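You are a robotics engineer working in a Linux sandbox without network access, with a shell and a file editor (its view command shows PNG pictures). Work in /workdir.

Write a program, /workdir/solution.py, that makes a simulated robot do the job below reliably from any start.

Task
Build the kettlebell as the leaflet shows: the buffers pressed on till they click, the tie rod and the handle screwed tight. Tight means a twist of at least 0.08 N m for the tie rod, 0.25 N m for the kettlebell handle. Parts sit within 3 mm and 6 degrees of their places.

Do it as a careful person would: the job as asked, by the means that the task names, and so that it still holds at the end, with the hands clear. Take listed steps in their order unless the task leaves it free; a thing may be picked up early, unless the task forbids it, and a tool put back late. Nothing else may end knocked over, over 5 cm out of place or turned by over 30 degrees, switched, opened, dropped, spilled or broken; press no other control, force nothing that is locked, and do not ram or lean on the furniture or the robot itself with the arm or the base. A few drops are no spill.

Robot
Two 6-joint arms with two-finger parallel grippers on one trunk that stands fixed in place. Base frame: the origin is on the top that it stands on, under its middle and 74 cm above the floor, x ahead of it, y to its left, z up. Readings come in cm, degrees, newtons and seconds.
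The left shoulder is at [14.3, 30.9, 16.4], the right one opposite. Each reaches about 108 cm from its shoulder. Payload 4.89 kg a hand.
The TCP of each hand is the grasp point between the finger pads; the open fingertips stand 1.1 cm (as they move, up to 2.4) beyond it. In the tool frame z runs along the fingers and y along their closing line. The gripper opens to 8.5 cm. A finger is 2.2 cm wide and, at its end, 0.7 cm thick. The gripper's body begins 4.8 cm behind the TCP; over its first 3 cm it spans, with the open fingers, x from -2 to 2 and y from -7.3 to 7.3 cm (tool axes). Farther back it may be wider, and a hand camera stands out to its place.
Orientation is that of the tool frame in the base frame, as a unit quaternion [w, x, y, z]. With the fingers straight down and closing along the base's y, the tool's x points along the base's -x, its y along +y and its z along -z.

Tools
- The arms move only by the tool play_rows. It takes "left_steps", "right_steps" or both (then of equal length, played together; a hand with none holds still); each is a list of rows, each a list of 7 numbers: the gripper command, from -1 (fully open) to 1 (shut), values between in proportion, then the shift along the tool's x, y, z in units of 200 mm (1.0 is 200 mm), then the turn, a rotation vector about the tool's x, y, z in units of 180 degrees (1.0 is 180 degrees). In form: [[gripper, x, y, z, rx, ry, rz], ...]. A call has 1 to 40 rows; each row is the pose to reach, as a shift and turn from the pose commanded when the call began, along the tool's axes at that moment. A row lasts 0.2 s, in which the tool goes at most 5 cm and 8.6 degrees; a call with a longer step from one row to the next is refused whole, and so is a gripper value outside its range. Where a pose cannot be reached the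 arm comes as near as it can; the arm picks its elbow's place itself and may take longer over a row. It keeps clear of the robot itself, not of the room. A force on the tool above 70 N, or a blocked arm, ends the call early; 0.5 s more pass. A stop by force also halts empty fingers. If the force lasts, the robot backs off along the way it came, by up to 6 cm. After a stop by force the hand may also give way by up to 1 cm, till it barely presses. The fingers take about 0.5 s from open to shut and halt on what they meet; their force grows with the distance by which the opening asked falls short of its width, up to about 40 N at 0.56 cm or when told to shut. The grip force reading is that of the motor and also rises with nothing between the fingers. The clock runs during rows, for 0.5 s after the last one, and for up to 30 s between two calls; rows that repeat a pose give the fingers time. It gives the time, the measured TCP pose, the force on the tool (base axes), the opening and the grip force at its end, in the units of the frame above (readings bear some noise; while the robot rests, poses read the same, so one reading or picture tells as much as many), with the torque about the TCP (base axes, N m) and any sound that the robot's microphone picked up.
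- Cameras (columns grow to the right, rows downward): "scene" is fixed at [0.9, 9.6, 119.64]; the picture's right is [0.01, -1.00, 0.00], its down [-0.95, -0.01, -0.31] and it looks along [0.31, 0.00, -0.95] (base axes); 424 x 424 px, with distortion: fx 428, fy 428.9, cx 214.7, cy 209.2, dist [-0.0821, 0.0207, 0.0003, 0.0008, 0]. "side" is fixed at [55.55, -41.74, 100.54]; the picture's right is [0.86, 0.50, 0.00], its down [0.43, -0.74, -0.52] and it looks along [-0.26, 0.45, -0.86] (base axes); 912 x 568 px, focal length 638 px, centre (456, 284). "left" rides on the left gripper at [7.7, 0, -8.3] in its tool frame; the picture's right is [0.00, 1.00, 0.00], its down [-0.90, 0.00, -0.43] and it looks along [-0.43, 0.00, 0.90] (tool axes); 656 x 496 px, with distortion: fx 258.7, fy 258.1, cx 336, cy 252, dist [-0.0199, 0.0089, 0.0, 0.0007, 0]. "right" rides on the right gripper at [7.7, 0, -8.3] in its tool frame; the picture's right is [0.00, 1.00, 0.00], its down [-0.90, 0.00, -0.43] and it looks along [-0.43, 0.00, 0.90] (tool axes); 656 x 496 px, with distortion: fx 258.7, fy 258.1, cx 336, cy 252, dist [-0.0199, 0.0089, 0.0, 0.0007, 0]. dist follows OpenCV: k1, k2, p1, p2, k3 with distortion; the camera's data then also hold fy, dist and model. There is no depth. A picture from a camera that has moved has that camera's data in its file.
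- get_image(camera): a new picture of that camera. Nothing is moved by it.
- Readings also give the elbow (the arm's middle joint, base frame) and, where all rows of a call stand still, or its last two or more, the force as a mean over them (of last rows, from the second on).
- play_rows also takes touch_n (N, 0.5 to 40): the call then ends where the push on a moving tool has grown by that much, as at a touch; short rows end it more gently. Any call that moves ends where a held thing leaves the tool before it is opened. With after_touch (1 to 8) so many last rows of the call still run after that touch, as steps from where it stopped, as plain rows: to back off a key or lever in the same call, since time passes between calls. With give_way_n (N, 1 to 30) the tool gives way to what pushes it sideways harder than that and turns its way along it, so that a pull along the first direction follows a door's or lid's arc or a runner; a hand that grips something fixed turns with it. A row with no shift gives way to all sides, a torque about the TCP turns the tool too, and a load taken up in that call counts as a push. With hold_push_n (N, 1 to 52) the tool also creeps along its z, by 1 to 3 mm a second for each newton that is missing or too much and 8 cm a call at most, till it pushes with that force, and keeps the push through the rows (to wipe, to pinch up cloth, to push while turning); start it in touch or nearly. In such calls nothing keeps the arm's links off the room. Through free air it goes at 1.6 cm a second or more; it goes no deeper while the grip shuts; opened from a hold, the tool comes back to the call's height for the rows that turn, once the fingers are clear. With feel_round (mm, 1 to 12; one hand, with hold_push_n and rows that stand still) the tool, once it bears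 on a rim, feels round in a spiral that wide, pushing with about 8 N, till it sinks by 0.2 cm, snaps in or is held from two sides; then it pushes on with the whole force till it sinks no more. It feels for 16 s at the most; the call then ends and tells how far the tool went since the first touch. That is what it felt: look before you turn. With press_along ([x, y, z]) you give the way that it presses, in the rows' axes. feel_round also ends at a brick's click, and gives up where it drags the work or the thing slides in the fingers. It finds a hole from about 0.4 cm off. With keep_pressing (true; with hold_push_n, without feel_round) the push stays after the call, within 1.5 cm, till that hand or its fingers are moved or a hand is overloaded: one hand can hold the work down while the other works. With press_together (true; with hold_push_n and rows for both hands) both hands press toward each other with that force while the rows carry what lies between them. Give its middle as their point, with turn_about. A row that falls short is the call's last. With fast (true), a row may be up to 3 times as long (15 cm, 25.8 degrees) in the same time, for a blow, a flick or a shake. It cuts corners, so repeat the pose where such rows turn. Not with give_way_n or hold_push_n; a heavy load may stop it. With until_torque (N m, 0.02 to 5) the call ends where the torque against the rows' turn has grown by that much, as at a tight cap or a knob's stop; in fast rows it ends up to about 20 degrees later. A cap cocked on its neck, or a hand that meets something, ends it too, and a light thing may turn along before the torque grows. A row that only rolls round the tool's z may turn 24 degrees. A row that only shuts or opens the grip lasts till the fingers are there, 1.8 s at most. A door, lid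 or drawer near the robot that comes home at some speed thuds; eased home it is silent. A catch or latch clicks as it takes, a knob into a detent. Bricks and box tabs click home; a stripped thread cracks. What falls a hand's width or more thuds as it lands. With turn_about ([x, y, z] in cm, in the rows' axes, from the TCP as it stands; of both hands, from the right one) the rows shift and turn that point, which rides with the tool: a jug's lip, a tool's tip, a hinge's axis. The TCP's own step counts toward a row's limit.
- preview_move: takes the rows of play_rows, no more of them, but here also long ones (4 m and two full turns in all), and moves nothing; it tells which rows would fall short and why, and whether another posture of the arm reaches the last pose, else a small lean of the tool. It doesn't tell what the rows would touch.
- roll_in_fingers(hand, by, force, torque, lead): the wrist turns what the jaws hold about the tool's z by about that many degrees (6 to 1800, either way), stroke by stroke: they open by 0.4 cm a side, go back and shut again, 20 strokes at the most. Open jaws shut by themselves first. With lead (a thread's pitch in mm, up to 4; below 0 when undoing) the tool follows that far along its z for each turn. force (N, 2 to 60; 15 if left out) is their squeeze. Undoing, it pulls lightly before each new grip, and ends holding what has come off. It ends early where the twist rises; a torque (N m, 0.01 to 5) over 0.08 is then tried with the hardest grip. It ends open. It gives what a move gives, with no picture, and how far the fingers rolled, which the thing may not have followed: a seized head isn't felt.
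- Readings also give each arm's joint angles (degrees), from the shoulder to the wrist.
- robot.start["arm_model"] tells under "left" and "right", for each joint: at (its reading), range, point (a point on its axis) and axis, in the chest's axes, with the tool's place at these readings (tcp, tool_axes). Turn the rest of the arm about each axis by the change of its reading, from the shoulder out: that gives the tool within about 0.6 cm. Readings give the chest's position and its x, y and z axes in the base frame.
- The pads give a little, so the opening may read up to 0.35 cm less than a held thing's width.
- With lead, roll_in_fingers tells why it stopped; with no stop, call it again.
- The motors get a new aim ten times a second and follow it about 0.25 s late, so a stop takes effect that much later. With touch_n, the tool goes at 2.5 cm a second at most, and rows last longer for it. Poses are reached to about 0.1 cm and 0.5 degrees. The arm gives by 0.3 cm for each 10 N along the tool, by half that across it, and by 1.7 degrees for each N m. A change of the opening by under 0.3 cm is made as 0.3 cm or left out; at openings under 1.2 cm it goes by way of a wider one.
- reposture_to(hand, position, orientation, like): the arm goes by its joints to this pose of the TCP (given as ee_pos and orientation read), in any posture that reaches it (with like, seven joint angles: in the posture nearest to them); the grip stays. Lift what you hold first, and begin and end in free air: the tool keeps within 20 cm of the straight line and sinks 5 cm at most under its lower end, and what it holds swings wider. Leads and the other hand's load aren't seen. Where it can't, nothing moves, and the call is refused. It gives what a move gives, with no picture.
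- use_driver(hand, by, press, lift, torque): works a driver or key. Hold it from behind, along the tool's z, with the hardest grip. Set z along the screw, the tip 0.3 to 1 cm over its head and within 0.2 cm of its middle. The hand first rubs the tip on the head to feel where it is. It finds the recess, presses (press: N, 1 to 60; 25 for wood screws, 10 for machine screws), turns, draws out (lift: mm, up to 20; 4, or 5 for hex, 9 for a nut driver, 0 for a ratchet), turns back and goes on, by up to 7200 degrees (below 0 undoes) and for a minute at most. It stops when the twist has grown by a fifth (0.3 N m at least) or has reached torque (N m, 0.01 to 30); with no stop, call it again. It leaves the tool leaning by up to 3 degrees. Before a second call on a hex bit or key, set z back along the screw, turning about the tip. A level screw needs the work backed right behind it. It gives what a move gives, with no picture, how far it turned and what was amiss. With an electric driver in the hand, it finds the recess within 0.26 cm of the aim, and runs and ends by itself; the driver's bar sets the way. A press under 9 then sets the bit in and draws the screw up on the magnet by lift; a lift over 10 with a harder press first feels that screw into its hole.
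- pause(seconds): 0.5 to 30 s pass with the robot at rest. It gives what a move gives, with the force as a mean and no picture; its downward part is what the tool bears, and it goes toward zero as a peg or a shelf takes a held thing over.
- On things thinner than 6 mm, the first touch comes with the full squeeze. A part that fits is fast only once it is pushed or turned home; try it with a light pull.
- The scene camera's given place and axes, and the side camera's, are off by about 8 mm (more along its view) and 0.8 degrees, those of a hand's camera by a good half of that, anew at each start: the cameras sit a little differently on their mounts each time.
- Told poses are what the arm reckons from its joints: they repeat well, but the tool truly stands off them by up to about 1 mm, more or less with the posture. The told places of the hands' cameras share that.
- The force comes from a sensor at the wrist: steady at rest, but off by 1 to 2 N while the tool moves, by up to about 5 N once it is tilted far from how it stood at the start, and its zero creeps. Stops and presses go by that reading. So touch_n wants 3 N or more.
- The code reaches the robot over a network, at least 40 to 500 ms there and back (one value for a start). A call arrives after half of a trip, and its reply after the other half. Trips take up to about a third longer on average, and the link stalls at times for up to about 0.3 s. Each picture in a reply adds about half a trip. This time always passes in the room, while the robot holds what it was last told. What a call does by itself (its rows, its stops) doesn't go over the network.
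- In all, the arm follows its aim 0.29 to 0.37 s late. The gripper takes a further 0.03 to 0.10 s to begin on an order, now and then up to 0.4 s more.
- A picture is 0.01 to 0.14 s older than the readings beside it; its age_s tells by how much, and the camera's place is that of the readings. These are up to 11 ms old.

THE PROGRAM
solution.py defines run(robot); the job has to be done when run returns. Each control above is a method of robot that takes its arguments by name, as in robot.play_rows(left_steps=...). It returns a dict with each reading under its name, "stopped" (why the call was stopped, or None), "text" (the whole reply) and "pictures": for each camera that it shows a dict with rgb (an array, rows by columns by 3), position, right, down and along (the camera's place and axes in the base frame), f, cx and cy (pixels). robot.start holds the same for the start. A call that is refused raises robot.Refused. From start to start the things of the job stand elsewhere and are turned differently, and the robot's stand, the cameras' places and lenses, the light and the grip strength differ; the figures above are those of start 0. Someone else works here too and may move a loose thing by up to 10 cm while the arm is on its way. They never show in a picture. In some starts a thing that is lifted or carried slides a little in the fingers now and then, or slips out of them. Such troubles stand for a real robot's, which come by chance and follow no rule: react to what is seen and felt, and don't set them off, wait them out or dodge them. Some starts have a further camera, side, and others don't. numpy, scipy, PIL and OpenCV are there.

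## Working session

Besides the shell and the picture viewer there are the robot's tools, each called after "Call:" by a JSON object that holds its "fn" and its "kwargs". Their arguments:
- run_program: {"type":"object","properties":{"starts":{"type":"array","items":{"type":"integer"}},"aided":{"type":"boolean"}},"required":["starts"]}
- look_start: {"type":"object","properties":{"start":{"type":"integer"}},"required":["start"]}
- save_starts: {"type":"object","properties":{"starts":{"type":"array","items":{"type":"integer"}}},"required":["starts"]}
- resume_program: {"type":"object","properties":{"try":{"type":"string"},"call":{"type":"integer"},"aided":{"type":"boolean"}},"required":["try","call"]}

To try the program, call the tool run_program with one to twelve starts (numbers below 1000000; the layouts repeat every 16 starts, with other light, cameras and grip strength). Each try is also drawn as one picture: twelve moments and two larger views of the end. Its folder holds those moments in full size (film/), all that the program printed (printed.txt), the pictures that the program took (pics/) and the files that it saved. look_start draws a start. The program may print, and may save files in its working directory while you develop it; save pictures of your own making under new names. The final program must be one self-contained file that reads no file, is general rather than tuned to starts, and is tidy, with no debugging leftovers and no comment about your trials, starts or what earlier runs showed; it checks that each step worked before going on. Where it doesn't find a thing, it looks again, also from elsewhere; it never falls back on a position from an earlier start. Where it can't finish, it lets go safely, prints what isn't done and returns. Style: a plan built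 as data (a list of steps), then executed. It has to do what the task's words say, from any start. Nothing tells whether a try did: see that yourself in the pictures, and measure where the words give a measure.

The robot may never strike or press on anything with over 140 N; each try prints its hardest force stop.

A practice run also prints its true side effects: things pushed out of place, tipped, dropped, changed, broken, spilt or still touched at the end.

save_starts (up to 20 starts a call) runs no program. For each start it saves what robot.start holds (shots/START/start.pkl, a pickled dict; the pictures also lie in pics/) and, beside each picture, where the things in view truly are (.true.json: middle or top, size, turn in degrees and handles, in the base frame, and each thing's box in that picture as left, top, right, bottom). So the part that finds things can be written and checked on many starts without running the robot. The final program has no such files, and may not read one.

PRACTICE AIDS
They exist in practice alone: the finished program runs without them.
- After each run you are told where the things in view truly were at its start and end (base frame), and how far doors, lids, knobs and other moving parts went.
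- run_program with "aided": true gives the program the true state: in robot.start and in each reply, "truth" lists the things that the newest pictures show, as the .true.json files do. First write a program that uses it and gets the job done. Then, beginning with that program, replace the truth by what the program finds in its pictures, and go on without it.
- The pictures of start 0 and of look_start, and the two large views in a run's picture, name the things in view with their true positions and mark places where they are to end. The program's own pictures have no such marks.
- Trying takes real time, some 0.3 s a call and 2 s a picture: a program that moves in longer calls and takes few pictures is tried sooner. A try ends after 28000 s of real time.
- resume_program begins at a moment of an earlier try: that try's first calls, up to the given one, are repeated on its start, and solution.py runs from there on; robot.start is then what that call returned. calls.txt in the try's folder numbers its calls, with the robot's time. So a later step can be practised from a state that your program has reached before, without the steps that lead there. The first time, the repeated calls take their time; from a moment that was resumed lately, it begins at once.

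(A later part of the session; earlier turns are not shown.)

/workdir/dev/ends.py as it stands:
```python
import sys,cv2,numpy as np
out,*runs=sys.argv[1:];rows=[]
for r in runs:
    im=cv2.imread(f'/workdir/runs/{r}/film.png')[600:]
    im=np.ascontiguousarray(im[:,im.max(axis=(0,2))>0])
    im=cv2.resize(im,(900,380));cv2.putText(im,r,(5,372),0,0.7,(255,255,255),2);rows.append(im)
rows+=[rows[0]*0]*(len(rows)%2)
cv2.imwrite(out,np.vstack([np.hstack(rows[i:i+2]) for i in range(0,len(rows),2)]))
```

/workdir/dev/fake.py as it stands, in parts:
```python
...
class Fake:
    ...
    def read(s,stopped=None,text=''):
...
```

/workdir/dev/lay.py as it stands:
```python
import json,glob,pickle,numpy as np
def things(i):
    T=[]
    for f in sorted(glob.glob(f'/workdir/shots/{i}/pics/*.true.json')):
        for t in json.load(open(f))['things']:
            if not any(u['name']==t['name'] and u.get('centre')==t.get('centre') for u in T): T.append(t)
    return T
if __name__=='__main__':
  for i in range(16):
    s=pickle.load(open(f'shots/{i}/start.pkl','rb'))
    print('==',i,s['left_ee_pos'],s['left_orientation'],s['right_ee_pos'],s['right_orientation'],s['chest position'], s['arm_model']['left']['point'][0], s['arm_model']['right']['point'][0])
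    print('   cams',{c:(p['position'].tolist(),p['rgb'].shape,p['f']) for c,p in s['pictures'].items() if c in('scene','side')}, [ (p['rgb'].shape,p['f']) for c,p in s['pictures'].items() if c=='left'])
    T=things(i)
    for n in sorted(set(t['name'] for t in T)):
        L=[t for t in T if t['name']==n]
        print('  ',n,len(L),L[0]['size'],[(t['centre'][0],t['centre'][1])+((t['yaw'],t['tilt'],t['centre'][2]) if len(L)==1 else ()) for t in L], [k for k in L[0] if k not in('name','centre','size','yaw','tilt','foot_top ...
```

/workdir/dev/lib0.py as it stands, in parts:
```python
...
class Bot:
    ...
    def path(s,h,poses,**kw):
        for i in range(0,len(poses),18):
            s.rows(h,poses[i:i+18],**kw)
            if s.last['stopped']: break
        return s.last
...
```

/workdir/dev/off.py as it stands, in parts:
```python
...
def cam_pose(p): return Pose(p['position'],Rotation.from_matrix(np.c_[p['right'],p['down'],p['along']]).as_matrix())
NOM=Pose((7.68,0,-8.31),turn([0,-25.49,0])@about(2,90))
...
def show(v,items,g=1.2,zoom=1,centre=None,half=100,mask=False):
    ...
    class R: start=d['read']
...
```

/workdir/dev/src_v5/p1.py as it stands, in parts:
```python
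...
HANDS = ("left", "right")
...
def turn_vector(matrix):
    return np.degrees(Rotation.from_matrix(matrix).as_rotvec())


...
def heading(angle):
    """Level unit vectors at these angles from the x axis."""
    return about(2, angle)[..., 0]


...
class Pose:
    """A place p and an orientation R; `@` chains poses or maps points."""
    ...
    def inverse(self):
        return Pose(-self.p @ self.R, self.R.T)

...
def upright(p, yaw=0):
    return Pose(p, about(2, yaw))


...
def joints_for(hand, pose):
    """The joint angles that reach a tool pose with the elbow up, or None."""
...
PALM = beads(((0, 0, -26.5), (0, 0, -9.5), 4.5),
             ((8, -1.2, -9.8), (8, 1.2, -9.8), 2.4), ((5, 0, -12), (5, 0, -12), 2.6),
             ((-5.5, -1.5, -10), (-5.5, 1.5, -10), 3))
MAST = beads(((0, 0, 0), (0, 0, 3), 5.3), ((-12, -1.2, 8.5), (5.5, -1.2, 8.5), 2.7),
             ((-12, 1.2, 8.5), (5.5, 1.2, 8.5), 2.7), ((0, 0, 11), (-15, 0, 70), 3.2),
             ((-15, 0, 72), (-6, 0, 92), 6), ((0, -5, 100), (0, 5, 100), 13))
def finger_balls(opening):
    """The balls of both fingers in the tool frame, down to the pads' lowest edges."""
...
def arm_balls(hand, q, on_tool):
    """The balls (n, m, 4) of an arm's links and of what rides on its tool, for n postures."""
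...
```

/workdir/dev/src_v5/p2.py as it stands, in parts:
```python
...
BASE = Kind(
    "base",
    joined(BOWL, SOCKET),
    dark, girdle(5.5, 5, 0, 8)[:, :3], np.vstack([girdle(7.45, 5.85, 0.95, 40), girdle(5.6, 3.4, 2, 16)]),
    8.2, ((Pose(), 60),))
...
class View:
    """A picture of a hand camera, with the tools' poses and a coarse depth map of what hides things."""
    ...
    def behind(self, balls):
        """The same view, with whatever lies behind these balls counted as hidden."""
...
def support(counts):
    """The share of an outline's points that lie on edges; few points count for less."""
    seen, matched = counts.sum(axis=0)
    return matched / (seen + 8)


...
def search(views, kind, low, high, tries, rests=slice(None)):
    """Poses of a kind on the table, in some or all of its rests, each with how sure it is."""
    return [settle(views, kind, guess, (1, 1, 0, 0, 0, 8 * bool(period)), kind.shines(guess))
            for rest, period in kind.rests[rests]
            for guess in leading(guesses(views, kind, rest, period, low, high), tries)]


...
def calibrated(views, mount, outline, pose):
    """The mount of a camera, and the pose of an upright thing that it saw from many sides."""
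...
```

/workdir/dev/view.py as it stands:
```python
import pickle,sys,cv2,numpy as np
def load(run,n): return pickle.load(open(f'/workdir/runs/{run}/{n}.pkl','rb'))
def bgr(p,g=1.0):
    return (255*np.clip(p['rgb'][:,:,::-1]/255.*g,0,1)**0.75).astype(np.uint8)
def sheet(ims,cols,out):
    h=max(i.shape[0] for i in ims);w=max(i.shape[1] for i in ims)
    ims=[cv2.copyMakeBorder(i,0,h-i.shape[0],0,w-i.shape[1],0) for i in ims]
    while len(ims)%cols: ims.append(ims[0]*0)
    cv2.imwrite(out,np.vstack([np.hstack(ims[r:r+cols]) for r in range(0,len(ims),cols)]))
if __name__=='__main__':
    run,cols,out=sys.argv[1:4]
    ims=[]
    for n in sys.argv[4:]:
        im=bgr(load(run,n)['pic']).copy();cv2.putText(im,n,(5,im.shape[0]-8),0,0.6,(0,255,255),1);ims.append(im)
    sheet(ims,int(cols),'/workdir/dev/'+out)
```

View /workdir/dev/ends_049.png

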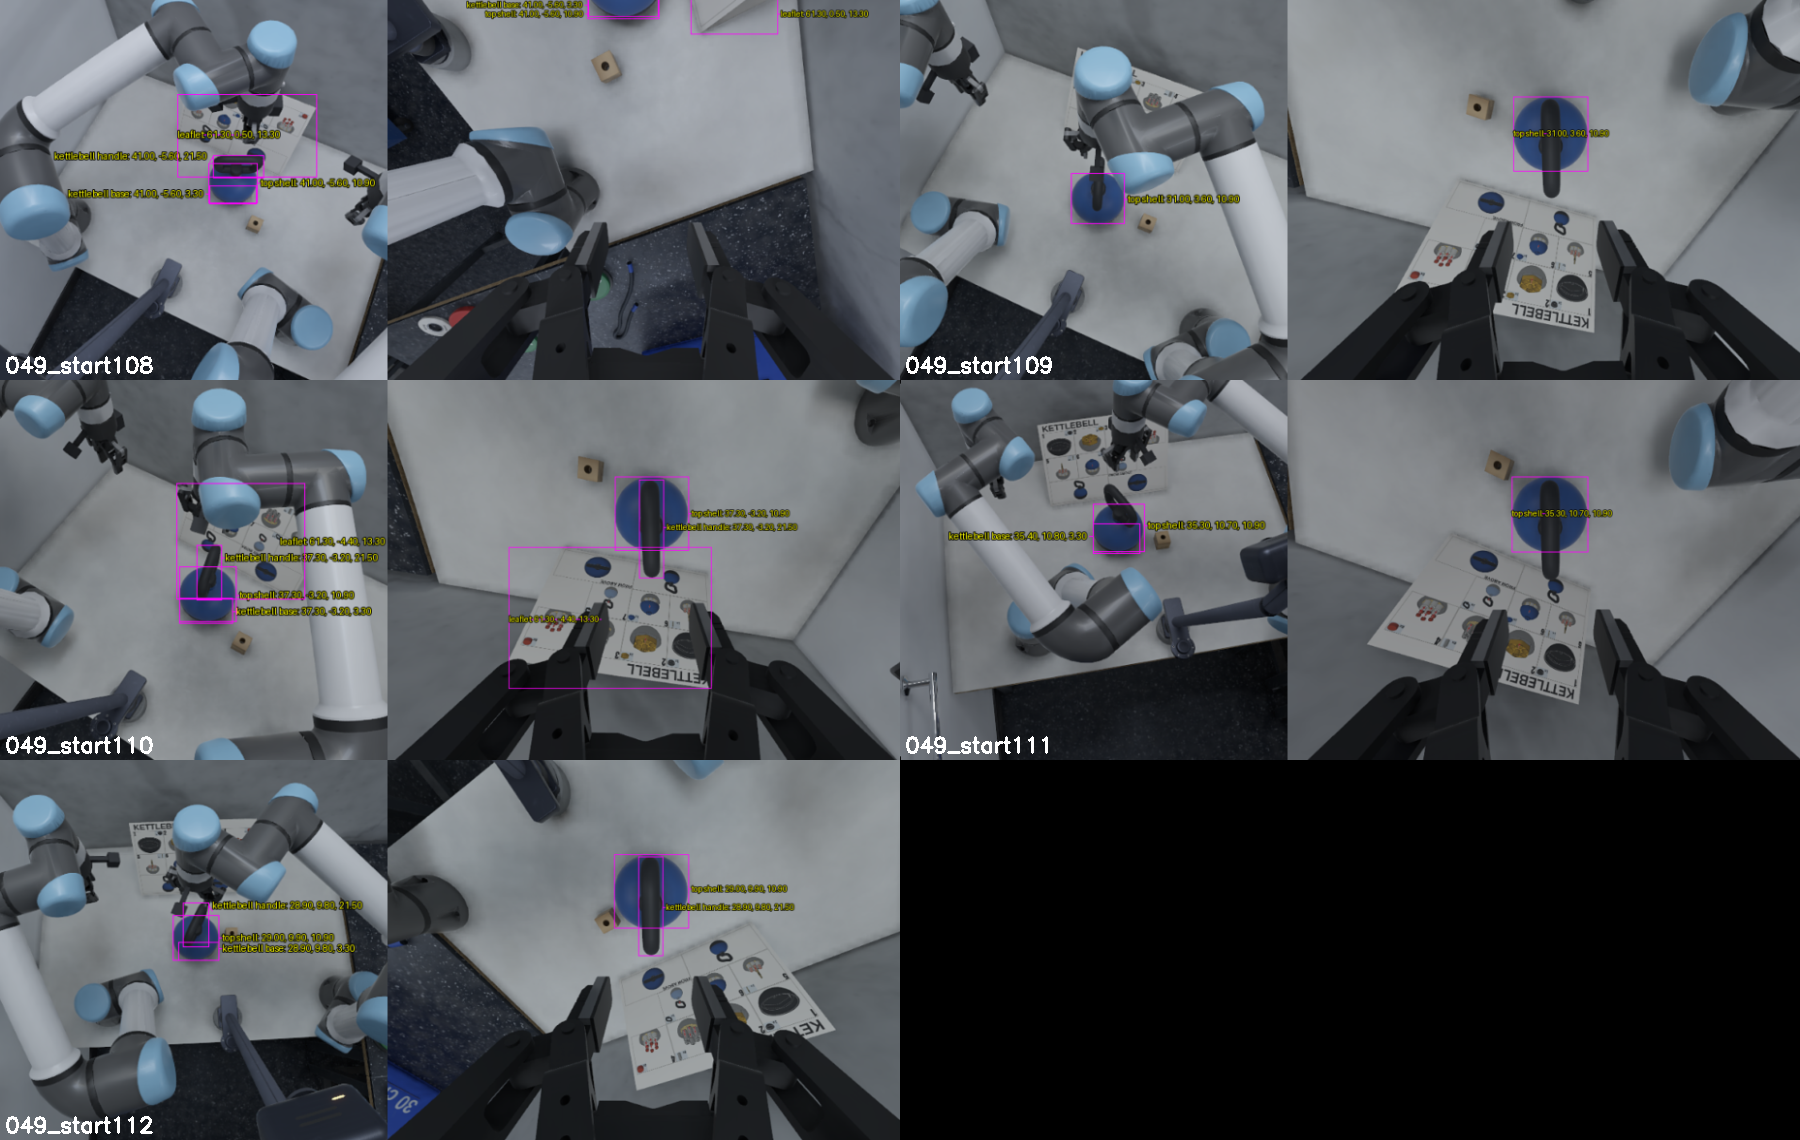

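Call:
{"fn": "run_program", "kwargs": {"starts": [113,114,115,116,117,120]}}

```text
start 113: the program ran to its end; ended at 2307 s after 1139 calls; force stops 0; side effects: none; picture: runs/050_start113/film.png
truly, at the start (base frame, cm): kettlebell base middle [38.0, 4.0, 3.3], turned -75.0 degrees; weight carrier middle [39.3, 22.7, 2.8], turned -84.0 degrees; steel weight middle [38.4, 56.4, 3.8], turned 38.0 degrees; steel weight middle [49.5, 40.4, 3.8], turned -144.0 degrees; steel weight middle [26.7, 20.4, 3.8], turned 114.0 degrees; steel weight middle [43.7, 47.8, 3.8], turned -131.0 degrees; steel weight middle [31.0, 47.0, 3.8], turned 157.0 degrees; steel weight middle [12.2, 8.9, 3.8], turned 105.0 degrees; top shell middle [38.5, -22.7, 5.0], turned -119.0 degrees; rubber buffer middle [28.2, 34.7, 0.6], turned 148.0 degrees; rubber buffer middle [10.2, 18.0, 0.6], turned -119.0 degrees; rubber buffer middle [18.9, 8.0, 0.6], turned -132.0 degrees; rubber buffer middle [18.5, -3.2, 0.6], turned 151.0 degrees; rubber buffer middle [5.4, -17.8, 0.6], turned -116.0 degrees; rubber buffer middle [22.6, -31.9, 0.6], turned 157.0 degrees; tie rod middle [30.5, -8.5, 8.2], turned -90.0 degrees
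truly, at the end (base frame, cm): kettlebell base middle [38.0, 4.0, 3.3], turned -75.0 degrees; weight carrier middle [39.3, 22.7, 2.8], turned -84.0 degrees; steel weight middle [38.4, 56.4, 3.8], turned 38.0 degrees; steel weight middle [49.5, 40.4, 3.8], turned -144.0 degrees; steel weight middle [26.7, 20.4, 3.8], turned 114.0 degrees; steel weight middle [43.7, 47.8, 3.8], turned -131.0 degrees; steel weight middle [31.0, 47.0, 3.8], turned 157.0 degrees; steel weight middle [12.2, 8.9, 3.8], turned 105.0 degrees; top shell middle [38.5, -22.7, 5.0], turned -119.0 degrees; rubber buffer middle [28.2, 34.7, 0.6], turned 148.0 degrees; rubber buffer middle [10.2, 18.0, 0.6], turned -119.0 degrees; rubber buffer middle [18.9, 8.0, 0.6], turned -132.0 degrees; rubber buffer middle [18.5, -3.2, 0.6], turned 151.0 degrees; rubber buffer middle [5.4, -17.8, 0.6], turned -116.0 degrees; rubber buffer middle [22.6, -31.9, 0.6], turned 157.0 degrees; tie rod middle [30.5, -8.5, 8.2], turned -90.0 degrees
Trying again: the left camera could not be gauged
Trying again: the left camera could not be gauged
Trying again: the left camera could not be gauged
Trying again: the left camera could not be gauged
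Trying again: the left camera could not be gauged
Trying again: the left camera could not be gauged
Trying again: the left camera could not be gauged
Trying again: the left camera could not be gauged
Trying again: the left camera could not be gauged
Trying again: the left camera could not be gauged
Trying again: the left camera could not be gauged
Trying again: the left camera could not be gauged
Trying again: the left camera could not be gauged
Trying again: the left camera could not be gauged
Trying again: the left camera could not be gauged
Trying again: the left camera could not be gauged
Trying again: the left camera could not be gauged
Trying again: the left camera could not be gauged
Trying again: the left camera could not be gauged
Trying again: the left camera could not be gauged
Trying again: the left camera could not be gauged
Trying again: the left camera could not be gauged
Trying again: the left camera could not be gauged
Trying again: the left camera could not be gauged
Stopped: the left camera could not be gauged. Not done: find the parts; put the carrier into the base; put weight 1 into the carrier; put weight 2 into the carrier; put weight 3 into the carrier; put weight 4 into the carrier; put weight 5 into the carrier; put weight 6 into the carrier; press buffer 1 on its weight; press buffer 2 on its weight; press buffer 3 on its weight; press buffer 4 on its weight; press buffer 5 on its weight; press buffer 6 on its weight; stand the tie rod in the carrier; screw the tie rod tight; put on the top shell; start the handle on the thread; screw the handle tight; take the hands clear

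start 114: the program ran to its end; ended at 1271 s after 581 calls; force stops 0; side effects: none; picture: runs/050_start114/film.png
truly, at the start (base frame, cm): kettlebell base middle [34.6, -6.9, 3.3], turned -93.0 degrees; weight carrier middle [32.8, 16.5, 2.8], turned 108.0 degrees; steel weight middle [29.1, 36.5, 3.8], turned -127.0 degrees; steel weight middle [13.9, 27.8, 3.8], turned 76.0 degrees; steel weight middle [21.3, 24.0, 3.8], turned -135.0 degrees; steel weight middle [20.1, -1.6, 3.8], turned 68.0 degrees; steel weight middle [23.0, 42.5, 3.8], turned 79.0 degrees; steel weight middle [43.9, 46.9, 3.8], turned 1.0 degrees; top shell middle [32.2, -32.0, 5.0], turned 93.0 degrees; rubber buffer middle [14.1, 5.9, 0.6], turned 112.0 degrees; rubber buffer middle [23.0, 5.8, 0.6], turned 180.0 degrees; rubber buffer middle [12.3, -13.7, 0.6], turned -140.0 degrees; rubber buffer middle [11.5, -2.4, 0.6], turned 10.0 degrees; rubber buffer middle [4.8, -23.3, 0.6], turned 127.0 degrees; rubber buffer middle [30.8, -18.6, 0.6], turned 83.0 degrees; tie rod middle [25.5, -18.5, 8.2], turned -90.0 degrees
truly, at the end (base frame, cm): kettlebell base middle [34.6, -6.9, 3.3], turned -93.0 degrees; weight carrier middle [34.6, -6.9, 5.2], turned 87.0 degrees; steel weight middle [31.2, -4.6, 6.2], turned -69.0 degrees; steel weight middle [30.9, -8.7, 6.2], turned -47.0 degrees; steel weight middle [34.8, -2.8, 6.2], turned -135.0 degrees; steel weight middle [38.3, -5.0, 6.2], turned 172.0 degrees; steel weight middle [34.3, -10.9, 6.2], turned 120.0 degrees; steel weight middle [38.0, -9.1, 6.2], turned -31.0 degrees; top shell middle [34.6, -6.8, 10.9], turned 150.0 degrees; rubber buffer middle [30.9, -8.7, 9.9], turned 154.0 degrees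; rubber buffer middle [38.3, -5.0, 9.9], turned -123.0 degrees; rubber buffer middle [34.8, -2.8, 9.9], turned -81.0 degrees; rubber buffer middle [34.3, -10.9, 9.9], turned 68.0 degrees; rubber buffer middle [38.0, -9.1, 9.9], turned 20.0 degrees; tie rod middle [34.6, -6.9, 9.2], turned -104.0 degrees; kettlebell handle middle [34.6, -6.9, 21.5], turned 103.0 degrees
The kettlebell is built.

start 115: the program ran to its end; ended at 1273 s after 529 calls; force stops 0; side effects: none; picture: runs/050_start115/film.png
truly, at the start (base frame, cm): kettlebell base middle [36.9, -6.6, 3.3], turned -93.0 degrees; weight carrier middle [36.1, 12.5, 2.8], turned -19.0 degrees; steel weight middle [25.5, 31.3, 3.8], turned -64.0 degrees; steel weight middle [19.2, -0.6, 3.8], turned 114.0 degrees; steel weight middle [25.2, 46.7, 3.8], turned 55.0 degrees; steel weight middle [9.4, -6.2, 3.8], turned -149.0 degrees; steel weight middle [23.4, 23.4, 3.8], turned 44.0 degrees; steel weight middle [45.8, 33.3, 3.8], turned -57.0 degrees; top shell middle [41.5, -30.0, 5.0], turned -90.0 degrees; rubber buffer middle [16.6, -16.4, 0.6], turned -67.0 degrees; rubber buffer middle [17.2, -22.5, 0.6], turned -66.0 degrees; rubber buffer middle [17.7, -27.8, 0.6], turned -113.0 degrees; rubber buffer middle [22.8, -20.0, 0.6], turned -2.0 degrees; rubber buffer middle [24.5, -12.0, 0.6], turned 179.0 degrees; rubber buffer middle [28.9, -30.4, 0.6], turned -154.0 degrees; tie rod middle [30.5, -18.5, 8.2], turned -90.0 degrees
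truly, at the end (base frame, cm): kettlebell base middle [36.9, -6.6, 3.3], turned -93.0 degrees; weight carrier middle [36.9, -6.6, 5.2], turned -33.0 degrees; steel weight middle [33.5, -4.4, 6.2], turned -5.0 degrees; steel weight middle [40.5, -4.7, 6.2], turned 58.0 degrees; steel weight middle [40.4, -8.8, 6.2], turned -19.0 degrees; steel weight middle [36.7, -10.7, 6.2], turned -75.0 degrees; steel weight middle [37.1, -2.5, 6.2], turned 14.0 degrees; steel weight middle [33.3, -8.5, 6.2], turned -121.0 degrees; top shell middle [37.0, -6.6, 10.9], turned -92.0 degrees; rubber buffer middle [37.1, -2.5, 9.9], turned 9.0 degrees; rubber buffer middle [33.3, -8.5, 9.9], turned 7.0 degrees; rubber buffer middle [33.5, -4.4, 9.9], turned -158.0 degrees; rubber buffer middle [36.7, -10.7, 9.9], turned 47.0 degrees; rubber buffer middle [40.4, -8.8, 9.9], turned 178.0 degrees; rubber buffer middle [40.5, -4.7, 9.9], turned 142.0 degrees; tie rod middle [36.9, -6.6, 9.2], turned -73.0 degrees
The kettlebell is built.

start 116: the program ran to its end; ended at 1175 s after 534 calls; force stops 0; side effects: none; picture: runs/050_start116/film.png
truly, at the start (base frame, cm): kettlebell base middle [39.9, 8.2, 3.3], turned -98.0 degrees; weight carrier middle [29.0, 40.7, 2.8], turned 97.0 degrees; steel weight middle [52.3, 40.6, 3.8], turned -36.0 degrees; steel weight middle [18.6, 28.0, 3.8], turned 150.0 degrees; steel weight middle [37.9, 54.7, 3.8], turned 38.0 degrees; steel weight middle [52.8, 52.6, 3.8], turned -158.0 degrees; steel weight middle [26.5, 14.2, 3.8], turned 142.0 degrees; steel weight middle [24.7, 2.1, 3.8], turned -12.0 degrees; top shell middle [33.7, -17.9, 5.0], turned -178.0 degrees; rubber buffer middle [3.5, 7.5, 0.6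], turned 101.0 degrees; rubber buffer middle [14.9, -14.5, 0.6], turned 179.0 degrees; rubber buffer middle [46.0, -4.8, 0.6], turned -124.0 degrees; rubber buffer middle [27.9, 28.7, 0.6], turned -86.0 degrees; rubber buffer middle [14.6, 5.6, 0.6], turned 166.0 degrees; rubber buffer middle [19.4, -21.9, 0.6], turned 176.0 degrees; tie rod middle [30.5, -3.5, 8.2], turned -90.0 degrees
truly, at the end (base frame, cm): kettlebell base middle [39.9, 8.3, 3.3], turned -98.0 degrees; weight carrier middle [40.0, 8.3, 5.2], turned 82.0 degrees; steel weight middle [36.7, 10.8, 6.2], turned -10.0 degrees; steel weight middle [40.5, 12.3, 6.2], turned 145.0 degrees; steel weight middle [39.3, 4.2, 6.2], turned 32.0 degrees; steel weight middle [36.1, 6.8, 6.2], turned 80.0 degrees; steel weight middle [43.7, 9.8, 6.2], turned 45.0 degrees; steel weight middle [43.2, 5.8, 6.2], turned -48.0 degrees; top shell middle [40.0, 8.3, 10.9], turned 142.0 degrees; rubber buffer middle [43.2, 5.8, 9.9], turned -58.0 degrees; rubber buffer middle [40.5, 12.3, 9.9], turned 171.0 degrees; rubber buffer middle [39.3, 4.2, 9.9], turned -85.0 degrees; rubber buffer middle [43.7, 9.8, 9.9], turned -32.0 degrees; rubber buffer middle [36.1, 6.8, 9.9], turned 129.0 degrees; rubber buffer middle [36.7, 10.8, 9.9], turned -102.0 degrees; tie rod middle [39.9, 8.3, 9.2], turned -105.0 degrees
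The kettlebell is built.

start 117: the program ran to its end; ended at 1314 s after 639 calls; force stops 0; side effects: none; picture: runs/050_start117/film.png
truly, at the start (base frame, cm): kettlebell base middle [34.8, -2.5, 3.3], turned -2.0 degrees; weight carrier middle [38.3, 18.0, 2.8], turned 16.0 degrees; steel weight middle [52.5, 32.8, 3.8], turned 100.0 degrees; steel weight middle [17.5, 6.4, 3.8], turned 102.0 degrees; steel weight middle [46.2, 49.1, 3.8], turned -21.0 degrees; steel weight middle [38.9, 43.7, 3.8], turned 102.0 degrees; steel weight middle [34.3, 35.2, 3.8], turned 171.0 degrees; steel weight middle [23.0, -22.0, 3.8], turned -112.0 degrees; top shell middle [41.5, -25.0, 5.0], turned -90.0 degrees; rubber buffer middle [15.6, 26.3, 0.6], turned 89.0 degrees; rubber buffer middle [5.5, 8.2, 0.6], turned 7.0 degrees; rubber buffer middle [22.4, -1.3, 0.6], turned 103.0 degrees; rubber buffer middle [15.6, -25.0, 0.6], turned -134.0 degrees; rubber buffer middle [19.2, -9.2, 0.6], turned 112.0 degrees; rubber buffer middle [23.3, -34.7, 0.6], turned -79.0 degrees; tie rod middle [30.5, -13.5, 8.2], turned -90.0 degrees
truly, at the end (base frame, cm): kettlebell base middle [34.8, -2.5, 3.3], turned -2.0 degrees; weight carrier middle [34.9, -2.5, 5.2], turned -2.0 degrees; steel weight middle [37.0, 1.0, 6.2], turned -41.0 degrees; steel weight middle [32.9, 1.1, 6.2], turned 133.0 degrees; steel weight middle [36.8, -6.1, 6.2], turned -67.0 degrees; steel weight middle [32.7, -6.0, 6.2], turned 72.0 degrees; steel weight middle [30.8, -2.4, 6.2], turned -2.0 degrees; steel weight middle [39.0, -2.7, 6.2], turned -19.0 degrees; top shell middle [34.8, -2.6, 10.9], turned -33.0 degrees; rubber buffer middle [32.9, 1.1, 9.9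], turned 100.0 degrees; rubber buffer middle [36.8, -6.1, 9.9], turned 18.0 degrees; rubber buffer middle [32.7, -6.0, 9.9], turned 41.0 degrees; rubber buffer middle [37.0, 1.0, 9.9], turned 162.0 degrees; rubber buffer middle [39.0, -2.7, 9.9], turned -171.0 degrees; rubber buffer middle [30.8, -2.4, 9.9], turned -65.0 degrees; tie rod middle [34.8, -2.5, 9.2], turned -107.0 degrees
Trying again: the part slipped out of the fingers
Trying again: the part slipped out of the fingers
Trying again: the fingers missed the buffer
Trying again: the part slipped out of the fingers
Trying again: the part slipped out of the fingers
The kettlebell is built.

start 120: the program ran to its end; ended at 1244 s after 538 calls; force stops 0; side effects: none; picture: runs/050_start120/film.png
truly, at the start (base frame, cm): kettlebell base middle [33.8, 0.7, 3.3], turned 22.0 degrees; weight carrier middle [41.5, 19.9, 2.8], turned -91.0 degrees; steel weight middle [16.9, 9.6, 3.8], turned 31.0 degrees; steel weight middle [35.8, 36.5, 3.8], turned 43.0 degrees; steel weight middle [36.2, 30.2, 3.8], turned 125.0 degrees; steel weight middle [32.2, 42.9, 3.8], turned -132.0 degrees; steel weight middle [30.6, 20.6, 3.8], turned 125.0 degrees; steel weight middle [13.4, -1.8, 3.8], turned 164.0 degrees; top shell middle [40.3, -24.4, 5.0], turned -89.0 degrees; rubber buffer middle [16.7, 16.8, 0.6], turned -76.0 degrees; rubber buffer middle [25.1, -17.9, 0.6], turned 134.0 degrees; rubber buffer middle [27.9, -24.8, 0.6], turned -73.0 degrees; rubber buffer middle [7.8, -2.0, 0.6], turned 122.0 degrees; rubber buffer middle [27.8, 15.2, 0.6], turned 111.0 degrees; rubber buffer middle [9.9, -9.9, 0.6], turned -1.0 degrees; tie rod middle [30.5, -13.5, 8.2], turned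 -90.0 degrees
truly, at the end (base frame, cm): kettlebell base middle [33.8, 0.7, 3.3], turned 22.0 degrees; weight carrier middle [33.7, 0.7, 5.2], turned -98.0 degrees; steel weight middle [30.0, -0.8, 6.2], turned -35.0 degrees; steel weight middle [30.6, 3.2, 6.2], turned 7.0 degrees; steel weight middle [34.3, 4.8, 6.2], turned 12.0 degrees; steel weight middle [33.2, -3.3, 6.2], turned 146.0 degrees; steel weight middle [37.6, 2.3, 6.2], turned -167.0 degrees; steel weight middle [37.0, -1.8, 6.2], turned -140.0 degrees; top shell middle [33.8, 0.8, 10.9], turned -83.0 degrees; rubber buffer middle [30.6, 3.2, 9.9], turned -26.0 degrees; rubber buffer middle [33.2, -3.3, 9.9], turned 127.0 degrees; rubber buffer middle [34.3, 4.8, 9.9], turned -81.0 degrees; rubber buffer middle [37.0, -1.8, 9.9], turned -6.0 degrees; rubber buffer middle [37.6, 2.3, 9.9], turned 149.0 degrees; rubber buffer middle [30.0, -0.8, 9.9], turned 49.0 degrees; tie rod middle [33.8, 0.7, 9.2], turned -83.0 degrees
The kettlebell is built.
```

```bash
cd /workdir && ls runs/050_start113/pics | wc -l && ls runs/050_start113/pics | grep png | head -60 | tr '\n' ' '; f=$(ls runs/050_start113/pics/*left.json | sed -n 8p); echo; echo $f; cat $f | tr -d '\n ' | cut -c1-900; echo; python3 dev/ends.py dev/ends_050.png 050_start113 050_start114 050_start115 050_start116 050_start117 050_start120
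```

```text
884
000_left.png 000_right.png 000_scene.png 000_side.png 003_right.png 006_right.png 008_right.png 011_right.png 013_right.png 017_right.png 022_right.png 025_right.png 027_right.png 030_right.png 032_right.png 035_right.png 037_right.png 043_left.png 045_left.png 051_left.png 055_left.png 057_left.png 063_left.png 066_left.png 068_left.png 071_left.png 073_left.png 076_left.png 081_right.png 083_right.png 086_right.png 088_right.png 092_right.png 095_right.png 099_right.png 1000_left.png 1003_left.png 1005_left.png 1008_left.png 1010_left.png 1012_left.png 1014_left.png 1016_left.png 1018_left.png 1022_right.png 1024_right.png 1026_right.png 1028_right.png 1030_right.png 1033_right.png 1036_right.png 1040_left.png 1042_left.png 1047_left.png 104_left.png 1050_left.png 1052_left.png 1055_left.png 1058_left.png 1060_left.png 
runs/050_start113/pics/066_left.json
{"position":[37.08,5.44,38.24],"right":[0.866,0.5,0.0052],"down":[0.4493,-0.7828,0.4304],"along":[0.2192,-0.3704,-0.9026],"f":258.7,"cx":336.0,"cy":252.0,"fy":258.1,"dist":[-0.0199,0.0089,0.0,0.0007,0],"model":"radial","age_s":0.04}
```

View /workdir/dev/ends_050.png

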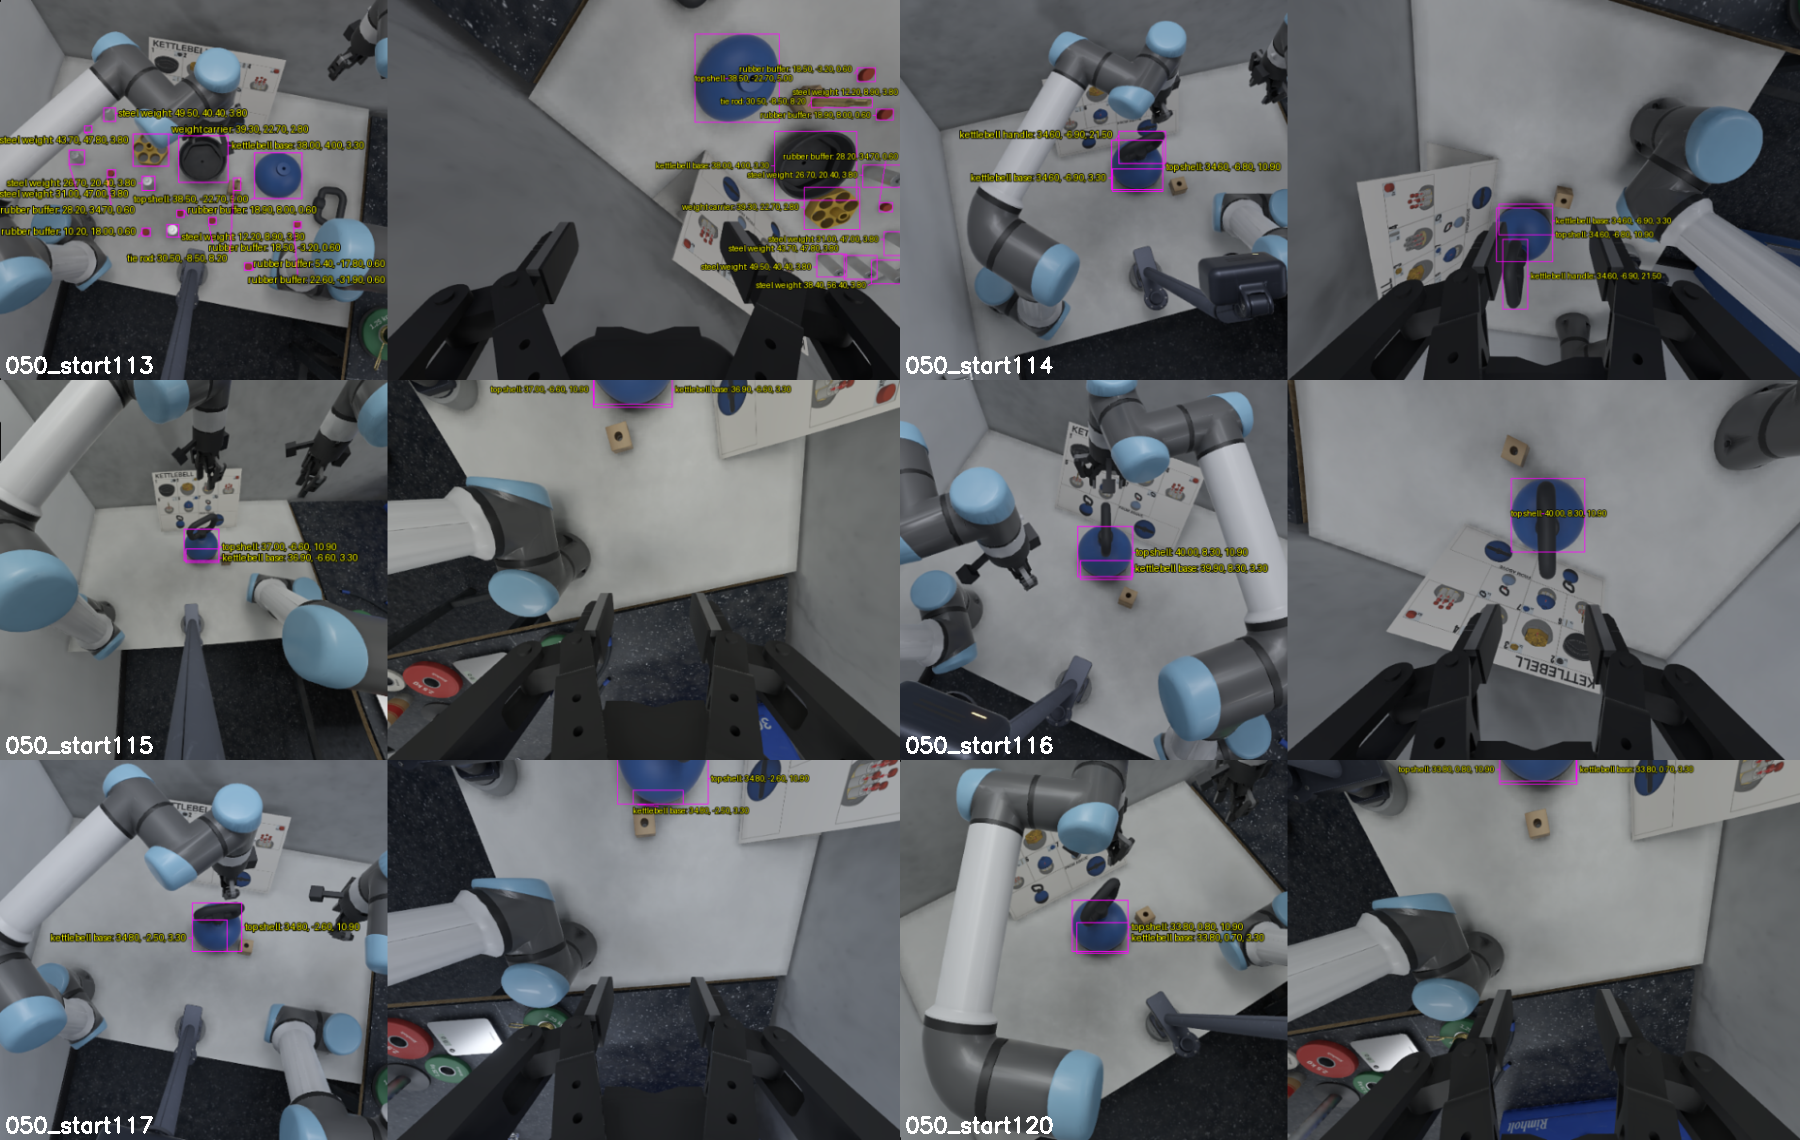

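```bash
cd /workdir/dev && cat > pj.py <<'E'
from off import *
import json,os
def from_pics(run,mounts):
    """Views of a try without logs, from its pictures and their camera data."""
    out={}
    for f in sorted(glob.glob(f'/workdir/runs/{run}/pics/*t.json'),key=lambda f:int(os.path.basename(f).split('_')[0])):
        n,h=os.path.basename(f)[:-5].split('_');out[int(n)]=(f,h)
    def get(n):
        f,h=out[n];p=json.load(open(f));p['rgb']=cv2.imread(f[:-4]+'png')[:,:,::-1]
        tool=cam_pose(p)@NOM.inverse();q=joints_for(h,tool)
        v=View(p,h,{h:tool},mounts).behind(np.vstack([MAST,arm_balls(h,q,np.vstack([PALM,finger_balls(8.5)]))[0]]));v.name=f'{n}{h[0]}';return v
    return out,get
E
cat > q2.py <<'E'
from pj import *
M={h:NOM for h in HANDS};idx,get=from_pics('050_start113',M)
ims=[]
for h,sv,gv in(('right',[3,6,8,11,13,17,22],[25,27,30,32,35,37]),('left',[43,45,51,55,57],[63,66,68,71,73,76])):
    S=[get(n) for n in sv];G=[get(n) for n in gv]
    base=upright((38,4,0),-75)
    m,b,c=calibrated(S,NOM,BASE.outline,base);print(h,'survey',support(c).round(2),b.p,b.yaw)
    m,b,c=calibrated(G,NOM,BASE.outline,b);print(h,'gauge',c[:,1]/c[:,0],c[:,0],b.p,b.yaw,m.p-NOM.p,turn_vector(m.R@NOM.R.T),[round(float(v.white)) for v in G])
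    M[h]=m
    if h=='left': ims=[show(v,[(BASE.outline,b)],g=2,zoom=2.2,centre=b.p+5*Z,half=115) for v in G]
cv2.imwrite('gauge113.png',np.vstack([np.hstack(ims[:3]),np.hstack(ims[3:])]))
E
python3 q2.py
```

```text
right survey 0.75 [38.184  3.765  0.   ] -74.73250959617924
right gauge [1.    0.981 1.    1.    1.    0.953] [214 206 207 185 213 215] [38.083  3.892  0.   ] -74.72320524337502 [-0.399 -0.01  -0.212] [-0.323 -0.165  0.358] [130, 149, 135, 148, 155, 145]
left survey 0.71 [37.957  4.007  0.   ] -74.6990500479401
left gauge [0.246 0.275 0.201 0.326 0.318 0.6  ] [207 211 204 175 214 210] [37.947  3.959  0.   ] -74.44528524856517 [0.695 0.153 0.649] [ 0.092 -3.07   0.326] [140, 156, 138, 147, 141, 144]
```

View /workdir/dev/gauge113.png

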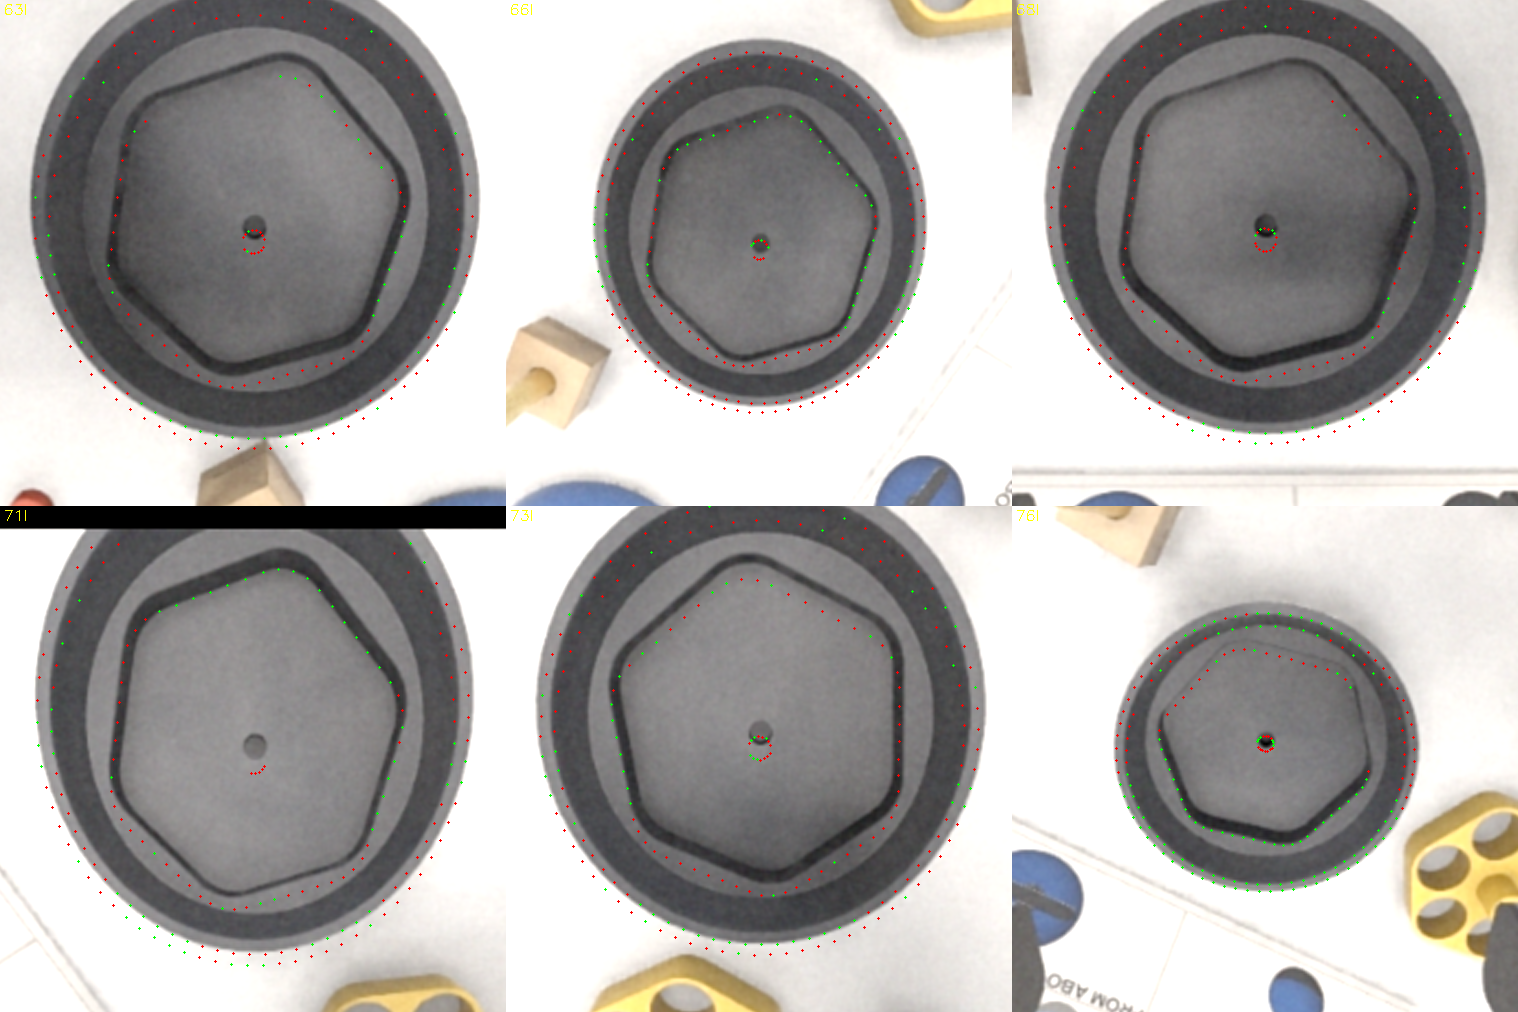

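```bash
cd /workdir/dev && cat > q3.py <<'E'
from pj import *
import re
M={h:NOM for h in HANDS};idx,get=from_pics('050_start113',M)
S=[get(n) for n in [43,45,51,55,57]];G=[get(n) for n in [63,66,68,71,73,76]]
m0,b0,c=calibrated(S,NOM,BASE.outline,upright((38,4,0),-75))
for name,st in [('survey',m0)]+[(f'{a}',NOM@Pose(0.6*heading(a))) for a in range(0,360,60)]:
    t=time.process_time();m,b,c=calibrated(G,st,BASE.outline,b0)
    print(name,(c[:,1]/c[:,0]).round(2),b.p,m.p-NOM.p,turn_vector(m.R@NOM.R.T),f'{time.process_time()-t:.2f}s')
X_=[]
for f in glob.glob('/workdir/runs/0[2-4]*/log.txt'):
    L=open(f).read().split('\n')
    for i,l in enumerate(L):
        m=re.search(r'adjust x\[(.*?)\] sup (\S+)',l)
        if m and len(m[1].split())==12 and L[i+1].strip().startswith('='): X_.append([*map(float,m[1].split()[6:]),float(m[2])])
X_=np.array(X_);print(len(X_),'std',X_.std(0),'max',abs(X_).max(0),'least support',np.sort(X_[:,6])[:8])
E
python3 q3.py
```

```text
survey [1.   1.   1.   1.   1.   0.93] [37.953  3.939  0.   ] [-0.956  0.16   0.76 ] [ 0.231 -0.93   0.25 ] 0.22s
0 [0.19 0.3  0.25 0.36 0.25 0.64] [37.82   3.848  0.   ] [0.764 0.917 0.646] [ 1.411 -2.931  0.297] 0.21s
60 [1.   1.   1.   1.   1.   0.93] [37.953  3.939  0.   ] [-0.958  0.16   0.76 ] [ 0.23  -0.926  0.246] 0.21s
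120 [1.   1.   1.   1.   1.   0.93] [37.953  3.939  0.   ] [-0.959  0.158  0.759] [ 0.226 -0.925  0.246] 0.22s
180 [0.24 0.31 0.29 0.24 0.28 0.56] [37.956  3.986  0.   ] [ 0.494 -1.255  0.395] [-1.986 -2.577 -0.211] 0.22s
240 [0.2  0.27 0.24 0.26 0.21 0.41] [37.91   4.003  0.   ] [ 1.182 -0.054 -0.507] [-0.101 -2.547  0.035] 0.22s
300 [0.21 0.32 0.2  0.22 0.24 0.41] [37.896  3.949  0.   ] [ 1.478  0.629 -0.179] [ 0.879 -3.238 -0.181] 0.21s
164 std [0.35  0.262 0.512 0.287 0.269 0.331 0.011] max [1.08 0.83 1.39 0.96 0.92 0.99 0.99] least support [0.91 0.93 0.93 0.94 0.94 0.95 0.95 0.96]
```

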